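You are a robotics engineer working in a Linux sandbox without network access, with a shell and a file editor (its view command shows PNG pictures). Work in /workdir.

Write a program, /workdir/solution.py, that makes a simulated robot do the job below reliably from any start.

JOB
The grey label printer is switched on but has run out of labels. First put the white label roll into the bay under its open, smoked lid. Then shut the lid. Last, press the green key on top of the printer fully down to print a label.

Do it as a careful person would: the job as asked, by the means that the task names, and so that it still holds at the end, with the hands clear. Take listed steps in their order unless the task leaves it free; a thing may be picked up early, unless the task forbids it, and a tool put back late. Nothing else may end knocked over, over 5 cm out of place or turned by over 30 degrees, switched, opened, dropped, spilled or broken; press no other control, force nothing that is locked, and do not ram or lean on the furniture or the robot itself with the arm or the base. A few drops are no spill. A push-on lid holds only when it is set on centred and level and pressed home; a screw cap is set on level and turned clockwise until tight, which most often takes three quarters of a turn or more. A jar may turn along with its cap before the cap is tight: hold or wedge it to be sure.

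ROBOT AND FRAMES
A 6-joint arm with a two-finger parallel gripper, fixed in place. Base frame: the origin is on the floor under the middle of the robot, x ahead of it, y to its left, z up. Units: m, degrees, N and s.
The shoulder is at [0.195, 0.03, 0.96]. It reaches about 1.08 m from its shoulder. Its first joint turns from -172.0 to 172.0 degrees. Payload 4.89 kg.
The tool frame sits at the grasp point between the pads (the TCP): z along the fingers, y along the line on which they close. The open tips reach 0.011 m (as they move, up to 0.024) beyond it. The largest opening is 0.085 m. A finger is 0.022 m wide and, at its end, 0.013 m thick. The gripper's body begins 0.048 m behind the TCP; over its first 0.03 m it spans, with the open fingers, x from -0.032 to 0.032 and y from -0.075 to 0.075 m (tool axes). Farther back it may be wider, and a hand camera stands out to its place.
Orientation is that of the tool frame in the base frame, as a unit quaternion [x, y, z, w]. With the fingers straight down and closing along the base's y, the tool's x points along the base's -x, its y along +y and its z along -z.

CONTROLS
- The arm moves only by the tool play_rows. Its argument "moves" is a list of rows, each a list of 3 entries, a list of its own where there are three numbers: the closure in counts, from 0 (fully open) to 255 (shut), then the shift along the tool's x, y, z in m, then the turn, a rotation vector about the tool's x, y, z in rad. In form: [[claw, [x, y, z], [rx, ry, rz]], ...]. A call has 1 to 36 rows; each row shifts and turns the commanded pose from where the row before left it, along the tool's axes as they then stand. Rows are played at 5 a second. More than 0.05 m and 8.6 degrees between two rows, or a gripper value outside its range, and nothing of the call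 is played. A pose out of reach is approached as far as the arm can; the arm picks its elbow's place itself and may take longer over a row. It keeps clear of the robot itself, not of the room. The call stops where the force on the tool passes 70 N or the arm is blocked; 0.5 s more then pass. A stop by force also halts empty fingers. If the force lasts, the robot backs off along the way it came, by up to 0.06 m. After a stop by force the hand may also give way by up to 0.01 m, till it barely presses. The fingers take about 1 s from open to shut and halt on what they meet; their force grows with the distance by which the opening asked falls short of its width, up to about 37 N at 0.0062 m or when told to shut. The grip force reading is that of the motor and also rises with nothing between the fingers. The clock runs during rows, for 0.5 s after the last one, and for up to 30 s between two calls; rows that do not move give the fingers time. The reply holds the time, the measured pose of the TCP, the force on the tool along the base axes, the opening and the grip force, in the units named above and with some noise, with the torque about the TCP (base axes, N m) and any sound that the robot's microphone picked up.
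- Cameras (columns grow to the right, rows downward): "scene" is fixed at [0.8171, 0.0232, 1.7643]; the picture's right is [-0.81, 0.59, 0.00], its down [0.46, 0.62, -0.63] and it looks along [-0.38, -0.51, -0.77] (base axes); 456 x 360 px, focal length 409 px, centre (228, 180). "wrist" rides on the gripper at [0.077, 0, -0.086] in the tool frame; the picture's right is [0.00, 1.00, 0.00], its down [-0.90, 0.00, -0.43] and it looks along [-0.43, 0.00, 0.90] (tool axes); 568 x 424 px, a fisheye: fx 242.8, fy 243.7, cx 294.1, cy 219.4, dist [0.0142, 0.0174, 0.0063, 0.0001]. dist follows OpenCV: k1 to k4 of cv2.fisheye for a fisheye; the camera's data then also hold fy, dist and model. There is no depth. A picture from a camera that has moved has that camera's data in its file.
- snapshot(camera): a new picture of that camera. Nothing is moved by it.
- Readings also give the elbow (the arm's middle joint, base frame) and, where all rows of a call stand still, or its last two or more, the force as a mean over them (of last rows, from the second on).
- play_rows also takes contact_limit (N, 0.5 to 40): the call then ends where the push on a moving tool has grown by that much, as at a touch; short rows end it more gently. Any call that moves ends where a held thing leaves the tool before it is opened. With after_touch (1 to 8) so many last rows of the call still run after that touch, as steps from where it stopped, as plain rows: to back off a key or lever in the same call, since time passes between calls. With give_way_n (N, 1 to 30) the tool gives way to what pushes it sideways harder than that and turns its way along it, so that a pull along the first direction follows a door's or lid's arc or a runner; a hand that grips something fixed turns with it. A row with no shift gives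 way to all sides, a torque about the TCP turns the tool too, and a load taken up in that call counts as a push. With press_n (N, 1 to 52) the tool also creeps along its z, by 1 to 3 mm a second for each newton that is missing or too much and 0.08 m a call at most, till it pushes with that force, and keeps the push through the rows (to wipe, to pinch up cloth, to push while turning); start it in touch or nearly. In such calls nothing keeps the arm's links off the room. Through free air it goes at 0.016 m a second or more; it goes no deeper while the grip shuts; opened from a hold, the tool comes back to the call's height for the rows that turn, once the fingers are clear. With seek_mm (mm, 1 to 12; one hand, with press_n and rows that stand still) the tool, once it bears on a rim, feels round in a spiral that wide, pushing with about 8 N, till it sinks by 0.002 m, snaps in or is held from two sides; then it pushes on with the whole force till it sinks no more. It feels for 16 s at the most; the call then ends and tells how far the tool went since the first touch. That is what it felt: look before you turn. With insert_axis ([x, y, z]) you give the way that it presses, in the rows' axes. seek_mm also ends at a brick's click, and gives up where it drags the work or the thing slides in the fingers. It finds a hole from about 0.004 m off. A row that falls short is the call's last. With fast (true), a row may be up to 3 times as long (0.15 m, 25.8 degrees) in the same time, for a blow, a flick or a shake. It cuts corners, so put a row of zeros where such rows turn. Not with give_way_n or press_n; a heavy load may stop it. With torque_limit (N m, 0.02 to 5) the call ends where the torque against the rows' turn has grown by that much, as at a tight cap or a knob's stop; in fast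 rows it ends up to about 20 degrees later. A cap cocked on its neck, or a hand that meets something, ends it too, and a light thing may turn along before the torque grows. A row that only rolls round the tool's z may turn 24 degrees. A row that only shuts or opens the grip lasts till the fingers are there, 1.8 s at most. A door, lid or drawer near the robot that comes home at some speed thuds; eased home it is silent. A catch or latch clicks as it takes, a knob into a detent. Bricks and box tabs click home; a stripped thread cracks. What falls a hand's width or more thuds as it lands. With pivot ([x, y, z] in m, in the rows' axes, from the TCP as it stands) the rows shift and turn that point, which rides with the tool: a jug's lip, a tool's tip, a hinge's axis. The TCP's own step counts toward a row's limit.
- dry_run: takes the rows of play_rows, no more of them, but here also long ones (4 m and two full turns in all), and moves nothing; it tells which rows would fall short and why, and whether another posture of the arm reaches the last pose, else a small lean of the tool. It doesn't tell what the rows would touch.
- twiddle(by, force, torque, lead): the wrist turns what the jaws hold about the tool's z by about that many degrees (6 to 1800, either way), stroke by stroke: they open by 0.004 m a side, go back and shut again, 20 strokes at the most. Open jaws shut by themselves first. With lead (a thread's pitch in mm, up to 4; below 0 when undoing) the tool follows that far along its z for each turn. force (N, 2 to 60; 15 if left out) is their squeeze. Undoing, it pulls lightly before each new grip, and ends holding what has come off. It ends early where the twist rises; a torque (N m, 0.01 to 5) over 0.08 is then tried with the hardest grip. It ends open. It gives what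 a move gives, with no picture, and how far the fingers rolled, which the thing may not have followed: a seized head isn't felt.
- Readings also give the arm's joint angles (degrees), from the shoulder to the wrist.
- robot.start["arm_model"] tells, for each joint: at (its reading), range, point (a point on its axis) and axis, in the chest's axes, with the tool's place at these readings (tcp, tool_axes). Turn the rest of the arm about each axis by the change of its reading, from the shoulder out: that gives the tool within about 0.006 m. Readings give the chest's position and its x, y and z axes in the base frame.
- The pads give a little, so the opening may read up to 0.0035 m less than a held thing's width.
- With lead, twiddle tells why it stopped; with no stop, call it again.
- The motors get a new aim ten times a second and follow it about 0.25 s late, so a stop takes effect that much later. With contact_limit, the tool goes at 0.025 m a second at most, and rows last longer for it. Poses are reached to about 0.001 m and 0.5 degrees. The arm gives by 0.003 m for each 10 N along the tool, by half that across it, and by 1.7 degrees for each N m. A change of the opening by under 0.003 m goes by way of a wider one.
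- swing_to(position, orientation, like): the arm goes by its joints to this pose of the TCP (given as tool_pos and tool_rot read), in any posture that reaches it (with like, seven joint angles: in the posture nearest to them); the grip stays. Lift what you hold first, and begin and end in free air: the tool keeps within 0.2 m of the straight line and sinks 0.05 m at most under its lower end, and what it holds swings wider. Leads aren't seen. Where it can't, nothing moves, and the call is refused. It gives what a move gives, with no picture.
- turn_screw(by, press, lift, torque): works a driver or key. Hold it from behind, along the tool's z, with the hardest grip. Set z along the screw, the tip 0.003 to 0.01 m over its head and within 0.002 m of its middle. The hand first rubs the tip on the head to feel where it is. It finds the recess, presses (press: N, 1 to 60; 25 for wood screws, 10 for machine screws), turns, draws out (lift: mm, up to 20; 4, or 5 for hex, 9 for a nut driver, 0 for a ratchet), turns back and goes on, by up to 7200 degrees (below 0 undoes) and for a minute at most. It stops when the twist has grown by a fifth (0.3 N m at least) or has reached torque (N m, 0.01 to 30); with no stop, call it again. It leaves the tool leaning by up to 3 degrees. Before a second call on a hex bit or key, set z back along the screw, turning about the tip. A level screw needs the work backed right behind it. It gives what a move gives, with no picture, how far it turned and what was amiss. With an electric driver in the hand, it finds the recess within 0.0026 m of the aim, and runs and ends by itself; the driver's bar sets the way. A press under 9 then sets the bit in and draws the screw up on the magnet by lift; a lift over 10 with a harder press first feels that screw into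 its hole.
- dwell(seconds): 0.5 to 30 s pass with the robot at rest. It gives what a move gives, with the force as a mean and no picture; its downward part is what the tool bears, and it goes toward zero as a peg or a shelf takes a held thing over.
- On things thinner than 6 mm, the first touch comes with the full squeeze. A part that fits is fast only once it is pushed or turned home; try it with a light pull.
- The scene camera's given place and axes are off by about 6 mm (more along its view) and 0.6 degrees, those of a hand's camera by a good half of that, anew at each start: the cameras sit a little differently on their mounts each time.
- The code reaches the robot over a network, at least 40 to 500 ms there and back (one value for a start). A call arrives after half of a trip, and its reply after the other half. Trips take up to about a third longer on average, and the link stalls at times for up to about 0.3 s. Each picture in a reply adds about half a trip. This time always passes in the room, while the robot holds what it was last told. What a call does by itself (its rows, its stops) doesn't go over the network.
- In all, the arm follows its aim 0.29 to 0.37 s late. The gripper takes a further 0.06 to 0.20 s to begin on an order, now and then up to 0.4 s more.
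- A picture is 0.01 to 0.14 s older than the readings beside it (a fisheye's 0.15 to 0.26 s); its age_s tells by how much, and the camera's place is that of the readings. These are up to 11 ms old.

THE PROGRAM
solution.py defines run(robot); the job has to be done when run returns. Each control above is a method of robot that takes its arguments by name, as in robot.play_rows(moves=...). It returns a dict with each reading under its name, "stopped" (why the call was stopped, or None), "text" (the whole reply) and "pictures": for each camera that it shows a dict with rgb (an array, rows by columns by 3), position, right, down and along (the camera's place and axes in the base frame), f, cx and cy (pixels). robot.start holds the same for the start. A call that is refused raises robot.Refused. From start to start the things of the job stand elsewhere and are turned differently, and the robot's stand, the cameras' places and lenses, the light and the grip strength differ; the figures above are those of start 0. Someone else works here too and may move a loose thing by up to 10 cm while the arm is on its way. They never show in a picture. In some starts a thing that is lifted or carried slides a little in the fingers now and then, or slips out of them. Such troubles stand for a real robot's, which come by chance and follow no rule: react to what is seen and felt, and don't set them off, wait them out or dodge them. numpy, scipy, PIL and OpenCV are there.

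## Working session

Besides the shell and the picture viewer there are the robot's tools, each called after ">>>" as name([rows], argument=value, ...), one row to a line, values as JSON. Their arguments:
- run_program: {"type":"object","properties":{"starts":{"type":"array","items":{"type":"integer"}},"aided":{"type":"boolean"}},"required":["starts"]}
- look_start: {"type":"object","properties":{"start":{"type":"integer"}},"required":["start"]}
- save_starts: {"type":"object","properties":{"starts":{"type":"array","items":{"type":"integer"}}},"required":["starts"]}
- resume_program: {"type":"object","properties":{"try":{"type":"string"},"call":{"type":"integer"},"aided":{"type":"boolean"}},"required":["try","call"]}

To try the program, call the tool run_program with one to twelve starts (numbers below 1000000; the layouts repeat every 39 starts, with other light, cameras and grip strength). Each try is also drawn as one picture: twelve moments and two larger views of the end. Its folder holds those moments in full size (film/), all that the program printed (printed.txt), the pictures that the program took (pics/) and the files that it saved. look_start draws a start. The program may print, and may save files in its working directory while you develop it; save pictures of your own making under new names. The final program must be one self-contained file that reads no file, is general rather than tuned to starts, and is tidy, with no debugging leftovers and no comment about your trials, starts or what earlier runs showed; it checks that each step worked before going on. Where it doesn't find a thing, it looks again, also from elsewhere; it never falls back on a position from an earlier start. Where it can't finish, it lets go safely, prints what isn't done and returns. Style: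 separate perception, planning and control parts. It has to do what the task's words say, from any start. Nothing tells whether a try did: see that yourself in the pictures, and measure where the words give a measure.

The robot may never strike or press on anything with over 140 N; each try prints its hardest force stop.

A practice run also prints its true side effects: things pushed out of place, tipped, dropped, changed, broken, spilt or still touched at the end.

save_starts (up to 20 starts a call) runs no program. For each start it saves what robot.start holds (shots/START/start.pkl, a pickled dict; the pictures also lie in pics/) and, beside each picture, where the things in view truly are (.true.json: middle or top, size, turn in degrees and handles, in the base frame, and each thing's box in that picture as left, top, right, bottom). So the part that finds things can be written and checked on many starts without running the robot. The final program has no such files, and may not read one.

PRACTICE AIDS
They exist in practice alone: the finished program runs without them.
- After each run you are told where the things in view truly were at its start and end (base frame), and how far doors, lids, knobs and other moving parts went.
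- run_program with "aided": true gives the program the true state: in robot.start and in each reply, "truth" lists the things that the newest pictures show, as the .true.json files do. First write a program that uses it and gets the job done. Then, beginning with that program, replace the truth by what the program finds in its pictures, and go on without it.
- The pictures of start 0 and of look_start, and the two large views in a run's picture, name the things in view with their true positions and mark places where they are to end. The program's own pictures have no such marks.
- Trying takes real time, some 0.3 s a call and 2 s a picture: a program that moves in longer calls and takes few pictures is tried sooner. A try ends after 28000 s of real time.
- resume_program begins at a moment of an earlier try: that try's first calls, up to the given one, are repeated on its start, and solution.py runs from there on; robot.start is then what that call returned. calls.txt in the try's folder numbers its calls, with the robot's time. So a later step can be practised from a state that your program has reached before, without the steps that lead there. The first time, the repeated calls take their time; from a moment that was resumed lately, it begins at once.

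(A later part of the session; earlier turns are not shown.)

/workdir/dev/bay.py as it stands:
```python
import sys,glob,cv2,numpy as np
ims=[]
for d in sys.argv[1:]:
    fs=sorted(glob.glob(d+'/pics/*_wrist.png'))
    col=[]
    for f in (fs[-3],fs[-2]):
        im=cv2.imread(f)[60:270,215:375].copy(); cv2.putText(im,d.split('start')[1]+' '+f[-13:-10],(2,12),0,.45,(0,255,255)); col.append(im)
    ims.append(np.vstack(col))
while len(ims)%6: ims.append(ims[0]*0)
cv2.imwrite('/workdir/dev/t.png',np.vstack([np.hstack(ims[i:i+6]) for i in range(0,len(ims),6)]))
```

View /workdir/dev/t2.png

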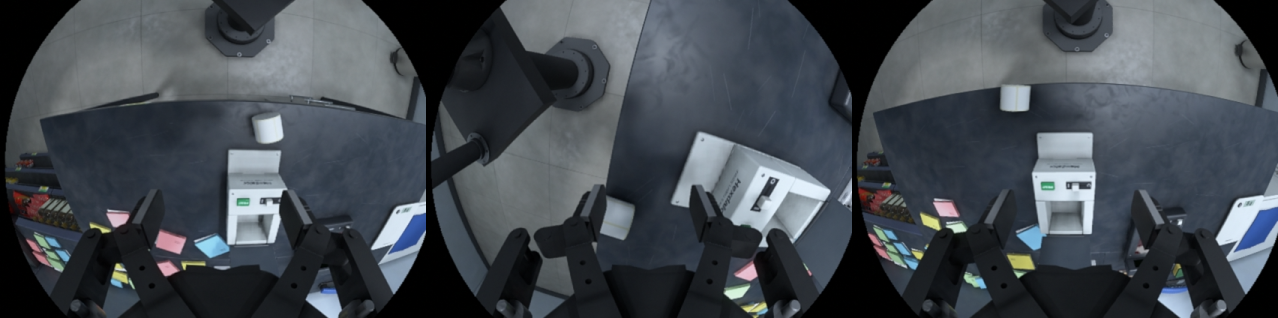

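>>> run_program(starts=[788,790,791,792,793,794,795,796,797,798,800,801])

```text
start 788: the program ran to its end; ended at 158 s after 77 calls; force stops 0; side effects: none; picture: runs/047_start788/film.png
truly, at the start (base frame, m): label roll middle [0.736, -0.319, 0.945], turned 131.0 degrees; label printer lid middle [0.488, -0.629, 1.048], turned to 95.0 degrees (shut 0.0, open 105.0); print key middle [0.376, -0.557, 1.0], slid to -0.0 (shut 0.0, open 0.002); label printer switch middle [0.41, -0.523, 1.004], slid to 0.012 (shut 0.0, open 0.012); label printer middle [0.414, -0.555, 0.959], turned -135.0 degrees
truly, at the end (base frame, m): label printer lid middle [0.451, -0.593, 1.003], turned to -0.0 degrees (shut 0.0, open 105.0); print key middle [0.376, -0.557, 1.0], slid to -0.0 (shut 0.0, open 0.002); label printer switch middle [0.41, -0.523, 1.004], slid to 0.012 (shut 0.0, open 0.012); label printer middle [0.414, -0.555, 0.959], turned -135.0 degrees; square sticky note pack middle [0.485, -0.756, 0.925], turned -102.0 degrees; pen cap middle [0.642, -0.806, 1.049], turned 6.0 degrees; pen cap middle [0.662, -0.787, 1.049], turned -41.0 degrees; pen cap middle [0.701, -0.747, 1.049], turned -135.0 degrees; pen cap middle [0.602, -0.845, 1.049], turned 100.0 degrees; square sticky note pack middle [0.39, -0.839, 0.925], turned -156.0 degrees; gel pen middle [0.662, -0.786, 0.991], turned -41.0 degrees; gel pen middle [0.642, -0.806, 0.991], turned 6.0 degrees; gel pen middle [0.701, -0.747, 0.991], turned -135.0 degrees; gel pen middle [0.602, -0.846, 0.991], turned 100.0 degrees; barcode reader switch middle [0.704, -0.431, 0.962], slid to 0.0 (shut 0.0, open 0.012); barcode reader middle [0.725, -0.52, 0.961], turned -135.0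 degrees
truly, parts that move: label printer lid turns from 0 (shut) to 105 (open) degrees: 95 at the start, -0 to 95 on the way, -0 at the end; print key slides from 0 (shut) to 2 (open) mm: -0 at the start, -0 to 2 on the way, -0 at the end; label printer switch slides from 0 (shut) to 12 (open) mm: 12 at the start, 12 to 12 on the way, 12 at the end; barcode reader switch slides from 0 (shut) to 12 (open) mm: 0 at the start, 0 to 0 on the way, 0 at the end; kitchen scale tare button slides from 0 (shut) to 2 (open) mm: -0 at the start, -0 to -0 on the way, -0 at the end
Done.

start 790: the program ran to its end; ended at 323 s after 163 calls; force stops 0; side effects: none; picture: runs/047_start790/film.png
truly, at the start (base frame, m): label roll middle [0.612, -0.313, 0.945], turned -179.0 degrees; roll bay top [0.449, -0.59, 0.932], turned -135.0 degrees; label printer lid middle [0.488, -0.629, 1.048], turned to 95.0 degrees (shut 0.0, open 105.0); print key middle [0.376, -0.557, 1.0], slid to -0.0 (shut 0.0, open 0.002); label printer switch middle [0.41, -0.523, 1.004], slid to 0.012 (shut 0.0, open 0.012); label printer middle [0.414, -0.555, 0.959], turned -135.0 degrees
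truly, at the end (base frame, m): label printer lid middle [0.451, -0.593, 1.003], turned to -0.0 degrees (shut 0.0, open 105.0); print key middle [0.376, -0.557, 1.0], slid to -0.0 (shut 0.0, open 0.002); label printer switch middle [0.41, -0.523, 1.004], slid to 0.012 (shut 0.0, open 0.012); label printer middle [0.414, -0.555, 0.959], turned -135.0 degrees; square sticky note pack middle [0.485, -0.756, 0.925], turned -102.0 degrees; pen cap middle [0.643, -0.806, 1.049], turned 6.0 degrees; pen cap middle [0.662, -0.786, 1.049], turned -41.0 degrees; pen cap middle [0.701, -0.747, 1.049], turned -135.0 degrees; pen cap middle [0.603, -0.845, 1.049], turned 100.0 degrees; square sticky note pack middle [0.39, -0.839, 0.925], turned -156.0 degrees; gel pen middle [0.662, -0.786, 0.991], turned -41.0 degrees; gel pen middle [0.642, -0.806, 0.991], turned 6.0 degrees; pen cap middle [0.684, -0.809, 1.049], turned -119.0 degrees; pen cap middle [0.665, -0.829, 1.049], turned -72.0 degrees; pen cap middle [0.704, -0.789, 1.049], turned -166.0 degrees; gel pen middle [0.702, -0.747, 0.991], turned -135.0 degrees
truly, parts that move: label printer lid turns from 0 (shut) to 105 (open) degrees: 95 at the start, -0 to 95.1 on the way, -0 at the end; print key slides from 0 (shut) to 2 (open) mm: -0 at the start, -0 to 2 on the way, -0 at the end; label printer switch slides from 0 (shut) to 12 (open) mm: 12 at the start, 12 to 12 on the way, 12 at the end; barcode reader switch slides from 0 (shut) to 12 (open) mm: 0 at the start, 0 to 0 on the way, 0 at the end; kitchen scale tare button slides from 0 (shut) to 2 (open) mm: -0 at the start, -0 to -0 on the way, -0 at the end
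Setback: the roll slipped out of the fingers.
Setback: the roll slipped out of the fingers.
Done.

start 791: the program ran to its end; ended at 324 s after 144 calls; force stops 0; side effects: none; picture: runs/047_start791/film.png
truly, at the start (base frame, m): label roll middle [0.549, -0.289, 0.945], turned -56.0 degrees; label printer lid middle [0.559, -0.559, 1.048], turned to 95.0 degrees (shut 0.0, open 105.0); print key middle [0.447, -0.486, 1.0], slid to -0.0 (shut 0.0, open 0.002); label printer switch middle [0.481, -0.452, 1.004], slid to 0.012 (shut 0.0, open 0.012)
truly, at the end (base frame, m): label printer lid middle [0.522, -0.522, 1.003], turned to -0.0 degrees (shut 0.0, open 105.0); print key middle [0.447, -0.486, 1.0], slid to -0.0 (shut 0.0, open 0.002); label printer switch middle [0.481, -0.452, 1.004], slid to 0.012 (shut 0.0, open 0.012); label printer middle [0.484, -0.484, 0.959], turned -135.0 degrees; square sticky note pack middle [0.556, -0.685, 0.925], turned -102.0 degrees; square sticky note pack middle [0.461, -0.768, 0.925], turned -156.0 degrees; gel pen middle [0.713, -0.735, 0.991], turned 6.0 degrees; gel pen middle [0.733, -0.715, 0.991], turned -41.0 degrees; gel pen middle [0.673, -0.775, 0.991], turned 100.0 degrees; gel pen middle [0.772, -0.676, 0.991], turned -135.0 degrees; barcode reader switch middle [0.775, -0.36, 0.962], slid to 0.0 (shut 0.0, open 0.012); barcode reader middle [0.796, -0.449, 0.961], turned -135.0 degrees; gel pen middle [0.716, -0.778, 0.991], turned -25.0 degrees; gel pen middle [0.775, -0.718, 0.991], turned -166.0 degrees; gel pen middle [0.696, -0.797, 0.991], turned 22.0 degrees; gel pen middle [0.795, -0.698, 0.991], turned 147.0 degrees
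truly, parts that move: label printer lid turns from 0 (shut) to 105 (open) degrees: 95 at the start, -0 to 95 on the way, -0 at the end; print key slides from 0 (shut) to 2 (open) mm: -0 at the start, -0 to 2 on the way, -0 at the end; label printer switch slides from 0 (shut) to 12 (open) mm: 12 at the start, 12 to 12 on the way, 12 at the end; barcode reader switch slides from 0 (shut) to 12 (open) mm: 0 at the start, 0 to 0 on the way, 0 at the end; kitchen scale tare button slides from 0 (shut) to 2 (open) mm: -0 at the start, -0 to -0 on the way, -0 at the end
Setback: the roll slipped out of the fingers.
Setback: the roll slipped out of the fingers.
Done.

start 792: the program ran to its end; ended at 169 s after 78 calls; force stops 0; side effects: none; picture: runs/047_start792/film.png
truly, at the start (base frame, m): label roll middle [0.6, -0.109, 0.945], turned 73.0 degrees; roll bay top [0.484, -0.484, 0.932], turned -135.0 degrees; label printer lid middle [0.523, -0.523, 1.048], turned to 95.0 degrees (shut 0.0, open 105.0); print key middle [0.412, -0.451, 1.0], slid to -0.0 (shut 0.0, open 0.002); label printer switch middle [0.446, -0.417, 1.004], slid to 0.012 (shut 0.0, open 0.012); label printer middle [0.449, -0.449, 0.959], turned -135.0 degrees
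truly, at the end (base frame, m): label printer lid middle [0.487, -0.487, 1.003], turned to -0.0 degrees (shut 0.0, open 105.0); print key middle [0.412, -0.451, 1.0], slid to -0.0 (shut 0.0, open 0.002); label printer switch middle [0.446, -0.417, 1.004], slid to 0.012 (shut 0.0, open 0.012); label printer middle [0.449, -0.449, 0.959], turned -135.0 degrees; square sticky note pack middle [0.521, -0.65, 0.925], turned -102.0 degrees; square sticky note pack middle [0.425, -0.733, 0.925], turned -156.0 degrees; gel pen middle [0.697, -0.68, 0.991], turned -41.0 degrees; gel pen middle [0.678, -0.7, 0.991], turned 6.0 degrees; gel pen middle [0.737, -0.641, 0.991], turned -135.0 degrees; gel pen middle [0.638, -0.74, 0.991], turned 100.0 degrees; barcode reader switch middle [0.74, -0.325, 0.962], slid to 0.0 (shut 0.0, open 0.012); barcode reader middle [0.76, -0.414, 0.961], turned -135.0 degrees; gel pen middle [0.72, -0.703, 0.991], turned -119.0 degrees; gel pen middle [0.74, -0.683, 0.991], turned -166.0 degrees; gel pen middle [0.68, -0.742, 0.991], turned -25.0 degrees; gel pen middle [0.76, -0.663, 0.991], turned 147.0 degrees
truly, parts that move: label printer lid turns from 0 (shut) to 105 (open) degrees: 95 at the start, -0 to 95 on the way, -0 at the end; print key slides from 0 (shut) to 2 (open) mm: -0 at the start, -0 to 2 on the way, -0 at the end; label printer switch slides from 0 (shut) to 12 (open) mm: 12 at the start, 12 to 12 on the way, 12 at the end; barcode reader switch slides from 0 (shut) to 12 (open) mm: 0 at the start, 0 to 0 on the way, 0 at the end; kitchen scale tare button slides from 0 (shut) to 2 (open) mm: -0 at the start, -0 to -0 on the way, -0 at the end
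Done.

start 793: the program ran to its end; ended at 156 s after 77 calls; force stops 0; side effects: none; picture: runs/047_start793/film.png
truly, at the start (base frame, m): label roll middle [0.484, -0.201, 0.945], turned -168.0 degrees; label printer lid middle [0.488, -0.559, 1.048], turned to 95.0 degrees (shut 0.0, open 105.0); print key middle [0.376, -0.486, 1.0], slid to -0.0 (shut 0.0, open 0.002)
truly, at the end (base frame, m): label printer lid middle [0.451, -0.522, 1.003], turned to -0.0 degrees (shut 0.0, open 105.0); print key middle [0.376, -0.486, 1.0], slid to -0.0 (shut 0.0, open 0.002); label printer switch middle [0.41, -0.453, 1.004], slid to 0.012 (shut 0.0, open 0.012); label printer middle [0.414, -0.484, 0.959], turned -135.0 degrees; square sticky note pack middle [0.485, -0.685, 0.925], turned -102.0 degrees; pen cap middle [0.642, -0.735, 1.049], turned 6.0 degrees; pen cap middle [0.662, -0.716, 1.049], turned -41.0 degrees; pen cap middle [0.701, -0.676, 1.049], turned -135.0 degrees; pen cap middle [0.602, -0.775, 1.049], turned 100.0 degrees; square sticky note pack middle [0.39, -0.768, 0.925], turned -156.0 degrees; gel pen middle [0.662, -0.716, 0.991], turned -41.0 degrees; gel pen middle [0.642, -0.735, 0.991], turned 6.0 degrees; pen cap middle [0.684, -0.739, 1.049], turned -119.0 degrees; pen cap middle [0.665, -0.758, 1.049], turned -72.0 degrees; pen cap middle [0.704, -0.719, 1.049], turned -166.0 degrees; gel pen middle [0.701, -0.676, 0.991], turned -135.0 degrees
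truly, parts that move: label printer lid turns from 0 (shut) to 105 (open) degrees: 95 at the start, -0 to 95 on the way, -0 at the end; print key slides from 0 (shut) to 2 (open) mm: -0 at the start, -0 to 2 on the way, -0 at the end; label printer switch slides from 0 (shut) to 12 (open) mm: 12 at the start, 12 to 12 on the way, 12 at the end; barcode reader switch slides from 0 (shut) to 12 (open) mm: 0 at the start, 0 to 0 on the way, 0 at the end; kitchen scale tare button slides from 0 (shut) to 2 (open) mm: -0 at the start, -0 to -0 on the way, -0 at the end; top drawer unit drawer slides from 0 (shut) to 445 (open) mm: 0 at the start, 0 to 0 on the way, 0 at the end
Done.

start 794: the program ran to its end; ended at 154 s after 77 calls; force stops 0; side effects: none; picture: runs/047_start794/film.png
truly, at the start (base frame, m): label roll middle [0.56, -0.386, 0.945], turned 80.0 degrees; label printer lid middle [0.488, -0.559, 1.048], turned to 95.0 degrees (shut 0.0, open 105.0); print key middle [0.376, -0.486, 1.0], slid to -0.0 (shut 0.0, open 0.002)
truly, at the end (base frame, m): label printer lid middle [0.451, -0.522, 1.003], turned to -0.0 degrees (shut 0.0, open 105.0); print key middle [0.376, -0.486, 1.0], slid to -0.0 (shut 0.0, open 0.002); label printer switch middle [0.41, -0.452, 1.004], slid to 0.012 (shut 0.0, open 0.012); label printer middle [0.414, -0.484, 0.959], turned -135.0 degrees; square sticky note pack middle [0.485, -0.685, 0.925], turned -102.0 degrees; pen cap middle [0.643, -0.735, 1.049], turned 6.0 degrees; pen cap middle [0.662, -0.716, 1.049], turned -41.0 degrees; pen cap middle [0.701, -0.676, 1.049], turned -135.0 degrees; pen cap middle [0.603, -0.775, 1.049], turned 100.0 degrees; square sticky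 note pack middle [0.39, -0.768, 0.925], turned -156.0 degrees; gel pen middle [0.662, -0.715, 0.991], turned -41.0 degrees; gel pen middle [0.642, -0.735, 0.991], turned 6.0 degrees; pen cap middle [0.684, -0.738, 1.049], turned -119.0 degrees; pen cap middle [0.665, -0.758, 1.049], turned -72.0 degrees; pen cap middle [0.704, -0.718, 1.049], turned -166.0 degrees; gel pen middle [0.702, -0.676, 0.991], turned -135.0 degrees
truly, parts that move: label printer lid turns from 0 (shut) to 105 (open) degrees: 95 at the start, -0 to 95 on the way, -0 at the end; print key slides from 0 (shut) to 2 (open) mm: -0 at the start, -0 to 2 on the way, -0 at the end; label printer switch slides from 0 (shut) to 12 (open) mm: 12 at the start, 12 to 12 on the way, 12 at the end; barcode reader switch slides from 0 (shut) to 12 (open) mm: 0 at the start, 0 to 0 on the way, 0 at the end; kitchen scale tare button slides from 0 (shut) to 2 (open) mm: -0 at the start, -0 to -0 on the way, -0 at the end
Done.

start 795: the program ran to its end; ended at 164 s after 75 calls; force stops 0; side effects: none; picture: runs/047_start795/film.png
truly, at the start (base frame, m): label roll middle [0.532, -0.13, 0.945], turned -11.0 degrees; roll bay top [0.449, -0.52, 0.932], turned -135.0 degrees; label printer lid middle [0.488, -0.559, 1.048], turned to 95.0 degrees (shut 0.0, open 105.0); print key middle [0.376, -0.486, 1.0], slid to -0.0 (shut 0.0, open 0.002); label printer switch middle [0.41, -0.452, 1.004], slid to 0.012 (shut 0.0, open 0.012); label printer middle [0.414, -0.484, 0.959], turned -135.0 degrees
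truly, at the end (base frame, m): label printer lid middle [0.451, -0.522, 1.003], turned to -0.0 degrees (shut 0.0, open 105.0); print key middle [0.376, -0.487, 1.0], slid to -0.0 (shut 0.0, open 0.002); label printer switch middle [0.41, -0.453, 1.004], slid to 0.012 (shut 0.0, open 0.012); label printer middle [0.414, -0.484, 0.959], turned -135.0 degrees; square sticky note pack middle [0.485, -0.685, 0.925], turned -102.0 degrees; pen cap middle [0.643, -0.735, 1.049], turned 6.0 degrees; pen cap middle [0.662, -0.716, 1.049], turned -41.0 degrees; pen cap middle [0.603, -0.775, 1.049], turned 100.0 degrees; pen cap middle [0.701, -0.676, 1.049], turned -135.0 degrees; square sticky note pack middle [0.39, -0.768, 0.925], turned -156.0 degrees; gel pen middle [0.662, -0.715, 0.991], turned -41.0 degrees; gel pen middle [0.642, -0.735, 0.991], turned 6.0 degrees; pen cap middle [0.684, -0.738, 1.049], turned -119.0 degrees; pen cap middle [0.665, -0.758, 1.049], turned -72.0 degrees; pen cap middle [0.704, -0.718, 1.049], turned -166.0 degrees; pen cap middle [0.645, -0.778, 1.049], turned -25.0 degrees
truly, parts that move: label printer lid turns from 0 (shut) to 105 (open) degrees: 95 at the start, -0 to 95 on the way, -0 at the end; print key slides from 0 (shut) to 2 (open) mm: -0 at the start, -0 to 2 on the way, -0 at the end; label printer switch slides from 0 (shut) to 12 (open) mm: 12 at the start, 12 to 12 on the way, 12 at the end; barcode reader switch slides from 0 (shut) to 12 (open) mm: 0 at the start, 0 to 0 on the way, 0 at the end; kitchen scale tare button slides from 0 (shut) to 2 (open) mm: -0 at the start, -0 to -0 on the way, -0 at the end
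Done.

start 796: the program ran to its end; ended at 174 s after 85 calls; force stops 0; side effects: none; picture: runs/047_start796/film.png
truly, at the start (base frame, m): label roll middle [0.668, -0.236, 0.945], turned -49.0 degrees; label printer lid middle [0.488, -0.559, 1.048], turned to 95.0 degrees (shut 0.0, open 105.0); print key middle [0.376, -0.486, 1.0], slid to -0.0 (shut 0.0, open 0.002); label printer switch middle [0.41, -0.452, 1.004], slid to 0.012 (shut 0.0, open 0.012); label printer middle [0.414, -0.484, 0.959], turned -135.0 degrees; barcode reader switch middle [0.704, -0.36, 0.962], slid to 0.0 (shut 0.0, open 0.012)
truly, at the end (base frame, m): label printer lid middle [0.452, -0.522, 1.003], turned to -0.0 degrees (shut 0.0, open 105.0); print key middle [0.376, -0.486, 1.0], slid to -0.0 (shut 0.0, open 0.002); label printer switch middle [0.41, -0.452, 1.004], slid to 0.012 (shut 0.0, open 0.012); label printer middle [0.414, -0.484, 0.959], turned -135.0 degrees; square sticky note pack middle [0.485, -0.685, 0.925], turned -102.0 degrees; square sticky note pack middle [0.39, -0.768, 0.925], turned -156.0 degrees; gel pen middle [0.662, -0.715, 0.991], turned -41.0 degrees; gel pen middle [0.642, -0.735, 0.991], turned 6.0 degrees; gel pen middle [0.702, -0.676, 0.991], turned -135.0 degrees; gel pen middle [0.603, -0.775, 0.991], turned 100.0 degrees; barcode reader switch middle [0.704, -0.36, 0.962], slid to 0.0 (shut 0.0, open 0.012); barcode reader middle [0.725, -0.449, 0.961], turned -135.0 degrees; gel pen middle [0.704, -0.718, 0.991], turned -166.0 degrees; gel pen middle [0.645, -0.778, 0.991], turned -25.0 degrees; gel pen middle [0.724, -0.698, 0.991], turned 147.0 degrees; gel pen middle [0.625, -0.797, 0.991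], turned 22.0 degrees
truly, parts that move: label printer lid turns from 0 (shut) to 105 (open) degrees: 95 at the start, -0 to 95.1 on the way, -0 at the end; print key slides from 0 (shut) to 2 (open) mm: -0 at the start, -0 to 2 on the way, -0 at the end; label printer switch slides from 0 (shut) to 12 (open) mm: 12 at the start, 12 to 12 on the way, 12 at the end; barcode reader switch slides from 0 (shut) to 12 (open) mm: 0 at the start, 0 to 0 on the way, 0 at the end; kitchen scale tare button slides from 0 (shut) to 2 (open) mm: -0 at the start, -0 to -0 on the way, -0 at the end
Done.

start 797: the program ran to its end; ended at 188 s after 90 calls; force stops 0; side effects: none; picture: runs/047_start797/film.png
truly, at the start (base frame, m): label roll middle [0.587, -0.485, 0.945], turned 144.0 degrees; label printer lid middle [0.523, -0.665, 1.048], turned to 95.0 degrees (shut 0.0, open 105.0); print key middle [0.412, -0.592, 1.0], slid to -0.0 (shut 0.0, open 0.002)
truly, at the end (base frame, m): label printer lid middle [0.486, -0.629, 1.003], turned to -0.0 degrees (shut 0.0, open 105.0); print key middle [0.411, -0.593, 1.0], slid to -0.0 (shut 0.0, open 0.002); label printer switch middle [0.445, -0.559, 1.004], slid to 0.012 (shut 0.0, open 0.012); label printer middle [0.449, -0.591, 0.959], turned -135.0 degrees; square sticky note pack middle [0.521, -0.791, 0.925], turned -102.0 degrees; square sticky note pack middle [0.426, -0.874, 0.925], turned -156.0 degrees; gel pen middle [0.697, -0.822, 0.991], turned -41.0 degrees; gel pen middle [0.678, -0.841, 0.991], turned 6.0 degrees; gel pen middle [0.737, -0.782, 0.991], turned -135.0 degrees; gel pen middle [0.638, -0.881, 0.991], turned 100.0 degrees; barcode reader switch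 middle [0.74, -0.467, 0.962], slid to 0.0 (shut 0.0, open 0.012); barcode reader middle [0.76, -0.555, 0.961], turned -135.0 degrees; gel pen middle [0.74, -0.824, 0.991], turned -166.0 degrees; gel pen middle [0.68, -0.884, 0.991], turned -25.0 degrees; square sticky note pack middle [0.566, -0.926, 0.925], turned -131.0 degrees; small sticky note pack middle [0.274, -0.917, 0.925], turned -130.0 degrees
truly, parts that move: label printer lid turns from 0 (shut) to 105 (open) degrees: 95 at the start, -0 to 95.2 on the way, -0 at the end; print key slides from 0 (shut) to 2 (open) mm: -0 at the start, -0 to 2 on the way, -0 at the end; label printer switch slides from 0 (shut) to 12 (open) mm: 12 at the start, 12 to 12 on the way, 12 at the end; barcode reader switch slides from 0 (shut) to 12 (open) mm: 0 at the start, 0 to 0 on the way, 0 at the end; kitchen scale tare button slides from 0 (shut) to 2 (open) mm: -0 at the start, -0 to -0 on the way, -0 at the end
Done.

start 798: the program ran to its end; ended at 156 s after 77 calls; force stops 0; side effects: none; picture: runs/047_start798/film.png
truly, at the start (base frame, m): label roll middle [0.632, -0.14, 0.945], turned -86.0 degrees; label printer lid middle [0.523, -0.523, 1.048], turned to 95.0 degrees (shut 0.0, open 105.0); print key middle [0.412, -0.451, 1.0], slid to -0.0 (shut 0.0, open 0.002); label printer switch middle [0.445, -0.417, 1.004], slid to 0.012 (shut 0.0, open 0.012); label printer middle [0.449, -0.449, 0.959], turned -135.0 degrees
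truly, at the end (base frame, m): label printer lid middle [0.487, -0.487, 1.003], turned to -0.0 degrees (shut 0.0, open 105.0); print key middle [0.412, -0.451, 1.0], slid to -0.0 (shut 0.0, open 0.002); label printer switch middle [0.446, -0.417, 1.004], slid to 0.012 (shut 0.0, open 0.012); label printer middle [0.449, -0.449, 0.959], turned -135.0 degrees; square sticky note pack middle [0.521, -0.65, 0.925], turned -102.0 degrees; pen cap middle [0.678, -0.7, 1.049], turned 6.0 degrees; pen cap middle [0.698, -0.68, 1.049], turned -41.0 degrees; pen cap middle [0.737, -0.641, 1.049], turned -135.0 degrees; pen cap middle [0.638, -0.739, 1.049], turned 100.0 degrees; square sticky note pack middle [0.425, -0.733, 0.925], turned -156.0 degrees; gel pen middle [0.697, -0.68, 0.991], turned -41.0 degrees; gel pen middle [0.677, -0.7, 0.991], turned 6.0 degrees; pen cap middle [0.72, -0.703, 1.049], turned -119.0 degrees; pen cap middle [0.7, -0.723, 1.049], turned -72.0 degrees; pen cap middle [0.739, -0.683, 1.049], turned -166.0 degrees; gel pen middle [0.737, -0.641, 0.991], turned -135.0 degrees
truly, parts that move: label printer lid turns from 0 (shut) to 105 (open) degrees: 95 at the start, -0 to 95 on the way, -0 at the end; print key slides from 0 (shut) to 2 (open) mm: -0 at the start, -0 to 2 on the way, -0 at the end; label printer switch slides from 0 (shut) to 12 (open) mm: 12 at the start, 12 to 12 on the way, 12 at the end; barcode reader switch slides from 0 (shut) to 12 (open) mm: 0 at the start, 0 to 0 on the way, 0 at the end; kitchen scale tare button slides from 0 (shut) to 2 (open) mm: -0 at the start, -0 to -0 on the way, -0 at the end; top drawer unit drawer slides from 0 (shut) to 445 (open) mm: 0 at the start, 0 to 0 on the way, 0 at the end
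Done.

start 800: the program ran to its end; ended at 177 s after 82 calls; force stops 0; side effects: none; picture: runs/047_start800/film.png
truly, at the start (base frame, m): label roll middle [0.54, -0.187, 0.945], turned 124.0 degrees; label printer lid middle [0.559, -0.559, 1.048], turned to 95.0 degrees (shut 0.0, open 105.0); print key middle [0.447, -0.486, 1.0], slid to -0.0 (shut 0.0, open 0.002)
truly, at the end (base frame, m): label printer lid middle [0.522, -0.522, 1.003], turned to -0.0 degrees (shut 0.0, open 105.0); print key middle [0.447, -0.486, 1.0], slid to -0.0 (shut 0.0, open 0.002); label printer switch middle [0.481, -0.452, 1.004], slid to 0.012 (shut 0.0, open 0.012); label printer middle [0.484, -0.484, 0.959], turned -135.0 degrees; square sticky note pack middle [0.556, -0.685, 0.925], turned -102.0 degrees; pen cap middle [0.713, -0.735, 1.049], turned 6.0 degrees; pen cap middle [0.733, -0.716, 1.049], turned -41.0 degrees; pen cap middle [0.772, -0.676, 1.049], turned -135.0 degrees; pen cap middle [0.673, -0.774, 1.049], turned 100.0 degrees; square sticky note pack middle [0.461, -0.768, 0.925], turned -156.0 degrees; gel pen middle [0.733, -0.715, 0.991], turned -41.0 degrees; gel pen middle [0.713, -0.735, 0.991], turned 6.0 degrees; pen cap middle [0.755, -0.738, 1.049], turned -119.0 degrees; pen cap middle [0.736, -0.758, 1.049], turned -72.0 degrees; pen cap middle [0.775, -0.718, 1.049], turned -166.0 degrees; gel pen middle [0.772, -0.676, 0.991], turned -135.0 degrees
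truly, parts that move: label printer lid turns from 0 (shut) to 105 (open) degrees: 95 at the start, -0 to 95 on the way, -0 at the end; print key slides from 0 (shut) to 2 (open) mm: -0 at the start, -0 to 2 on the way, -0 at the end; label printer switch slides from 0 (shut) to 12 (open) mm: 12 at the start, 12 to 12 on the way, 12 at the end; barcode reader switch slides from 0 (shut) to 12 (open) mm: 0 at the start, 0 to 0 on the way, 0 at the end; kitchen scale tare button slides from 0 (shut) to 2 (open) mm: -0 at the start, -0 to -0 on the way, -0 at the end; top drawer unit drawer slides from 0 (shut) to 445 (open) mm: 0 at the start, 0 to 0 on the way, 0 at the end
Done.

start 801: the program ran to its end; ended at 170 s after 89 calls; force stops 0; side effects: none; picture: runs/047_start801/film.png
truly, at the start (base frame, m): label roll middle [0.511, -0.163, 0.945], turned 165.0 degrees; label printer lid middle [0.523, -0.523, 1.048], turned to 95.0 degrees (shut 0.0, open 105.0); print key middle [0.412, -0.451, 1.0], slid to -0.0 (shut 0.0, open 0.002); label printer switch middle [0.446, -0.417, 1.004], slid to 0.012 (shut 0.0, open 0.012); label printer middle [0.449, -0.449, 0.959], turned -135.0 degrees
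truly, at the end (base frame, m): label printer lid middle [0.487, -0.487, 1.003], turned to -0.0 degrees (shut 0.0, open 105.0); print key middle [0.412, -0.451, 1.0], slid to -0.0 (shut 0.0, open 0.002); label printer switch middle [0.446, -0.417, 1.004], slid to 0.012 (shut 0.0, open 0.012); label printer middle [0.449, -0.449, 0.959], turned -135.0 degrees; square sticky note pack middle [0.521, -0.65, 0.925], turned -102.0 degrees; square sticky note pack middle [0.425, -0.733, 0.925], turned -156.0 degrees; gel pen middle [0.697, -0.68, 0.991], turned -41.0 degrees; gel pen middle [0.678, -0.7, 0.991], turned 6.0 degrees; gel pen middle [0.737, -0.641, 0.991], turned -135.0 degrees; gel pen middle [0.638, -0.74, 0.991], turned 100.0 degrees; barcode reader switch middle [0.74, -0.325, 0.962], slid to 0.0 (shut 0.0, open 0.012); barcode reader middle [0.76, -0.414, 0.961], turned -135.0 degrees; gel pen middle [0.74, -0.683, 0.991], turned -166.0 degrees; gel pen middle [0.68, -0.742, 0.991], turned -25.0 degrees; gel pen middle [0.76, -0.663, 0.991], turned 147.0 degrees; gel pen middle [0.661, -0.762, 0.991], turned 22.0 degrees
truly, parts that move: label printer lid turns from 0 (shut) to 105 (open) degrees: 95 at the start, -0 to 95 on the way, -0 at the end; print key slides from 0 (shut) to 2 (open) mm: -0 at the start, -0 to 2 on the way, -0 at the end; label printer switch slides from 0 (shut) to 12 (open) mm: 12 at the start, 12 to 12 on the way, 12 at the end; barcode reader switch slides from 0 (shut) to 12 (open) mm: 0 at the start, 0 to 0 on the way, 0 at the end; kitchen scale tare button slides from 0 (shut) to 2 (open) mm: -0 at the start, -0 to -0 on the way, -0 at the end
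Done.
```

```bash
cd /workdir && python3 dev/bay.py runs/047_*; md5sum solution.py; cat runs/046_*/printed.txt runs/047_*/printed.txt | sort | uniq -c
```

```text
4a7ba3559fc791313ba8d962aaaad572  solution.py
     24 Done.
      4 Setback: the roll slipped out of the fingers.
      1 Setback: the roll was not where it was expected.
```

View /workdir/dev/t.png

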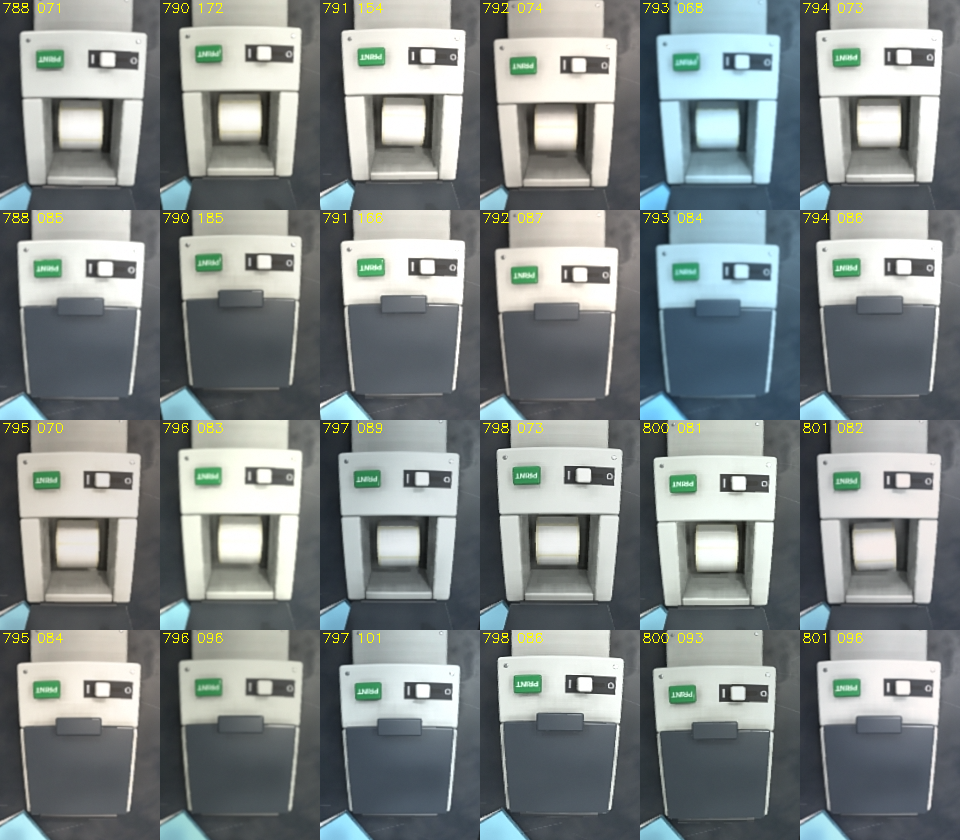

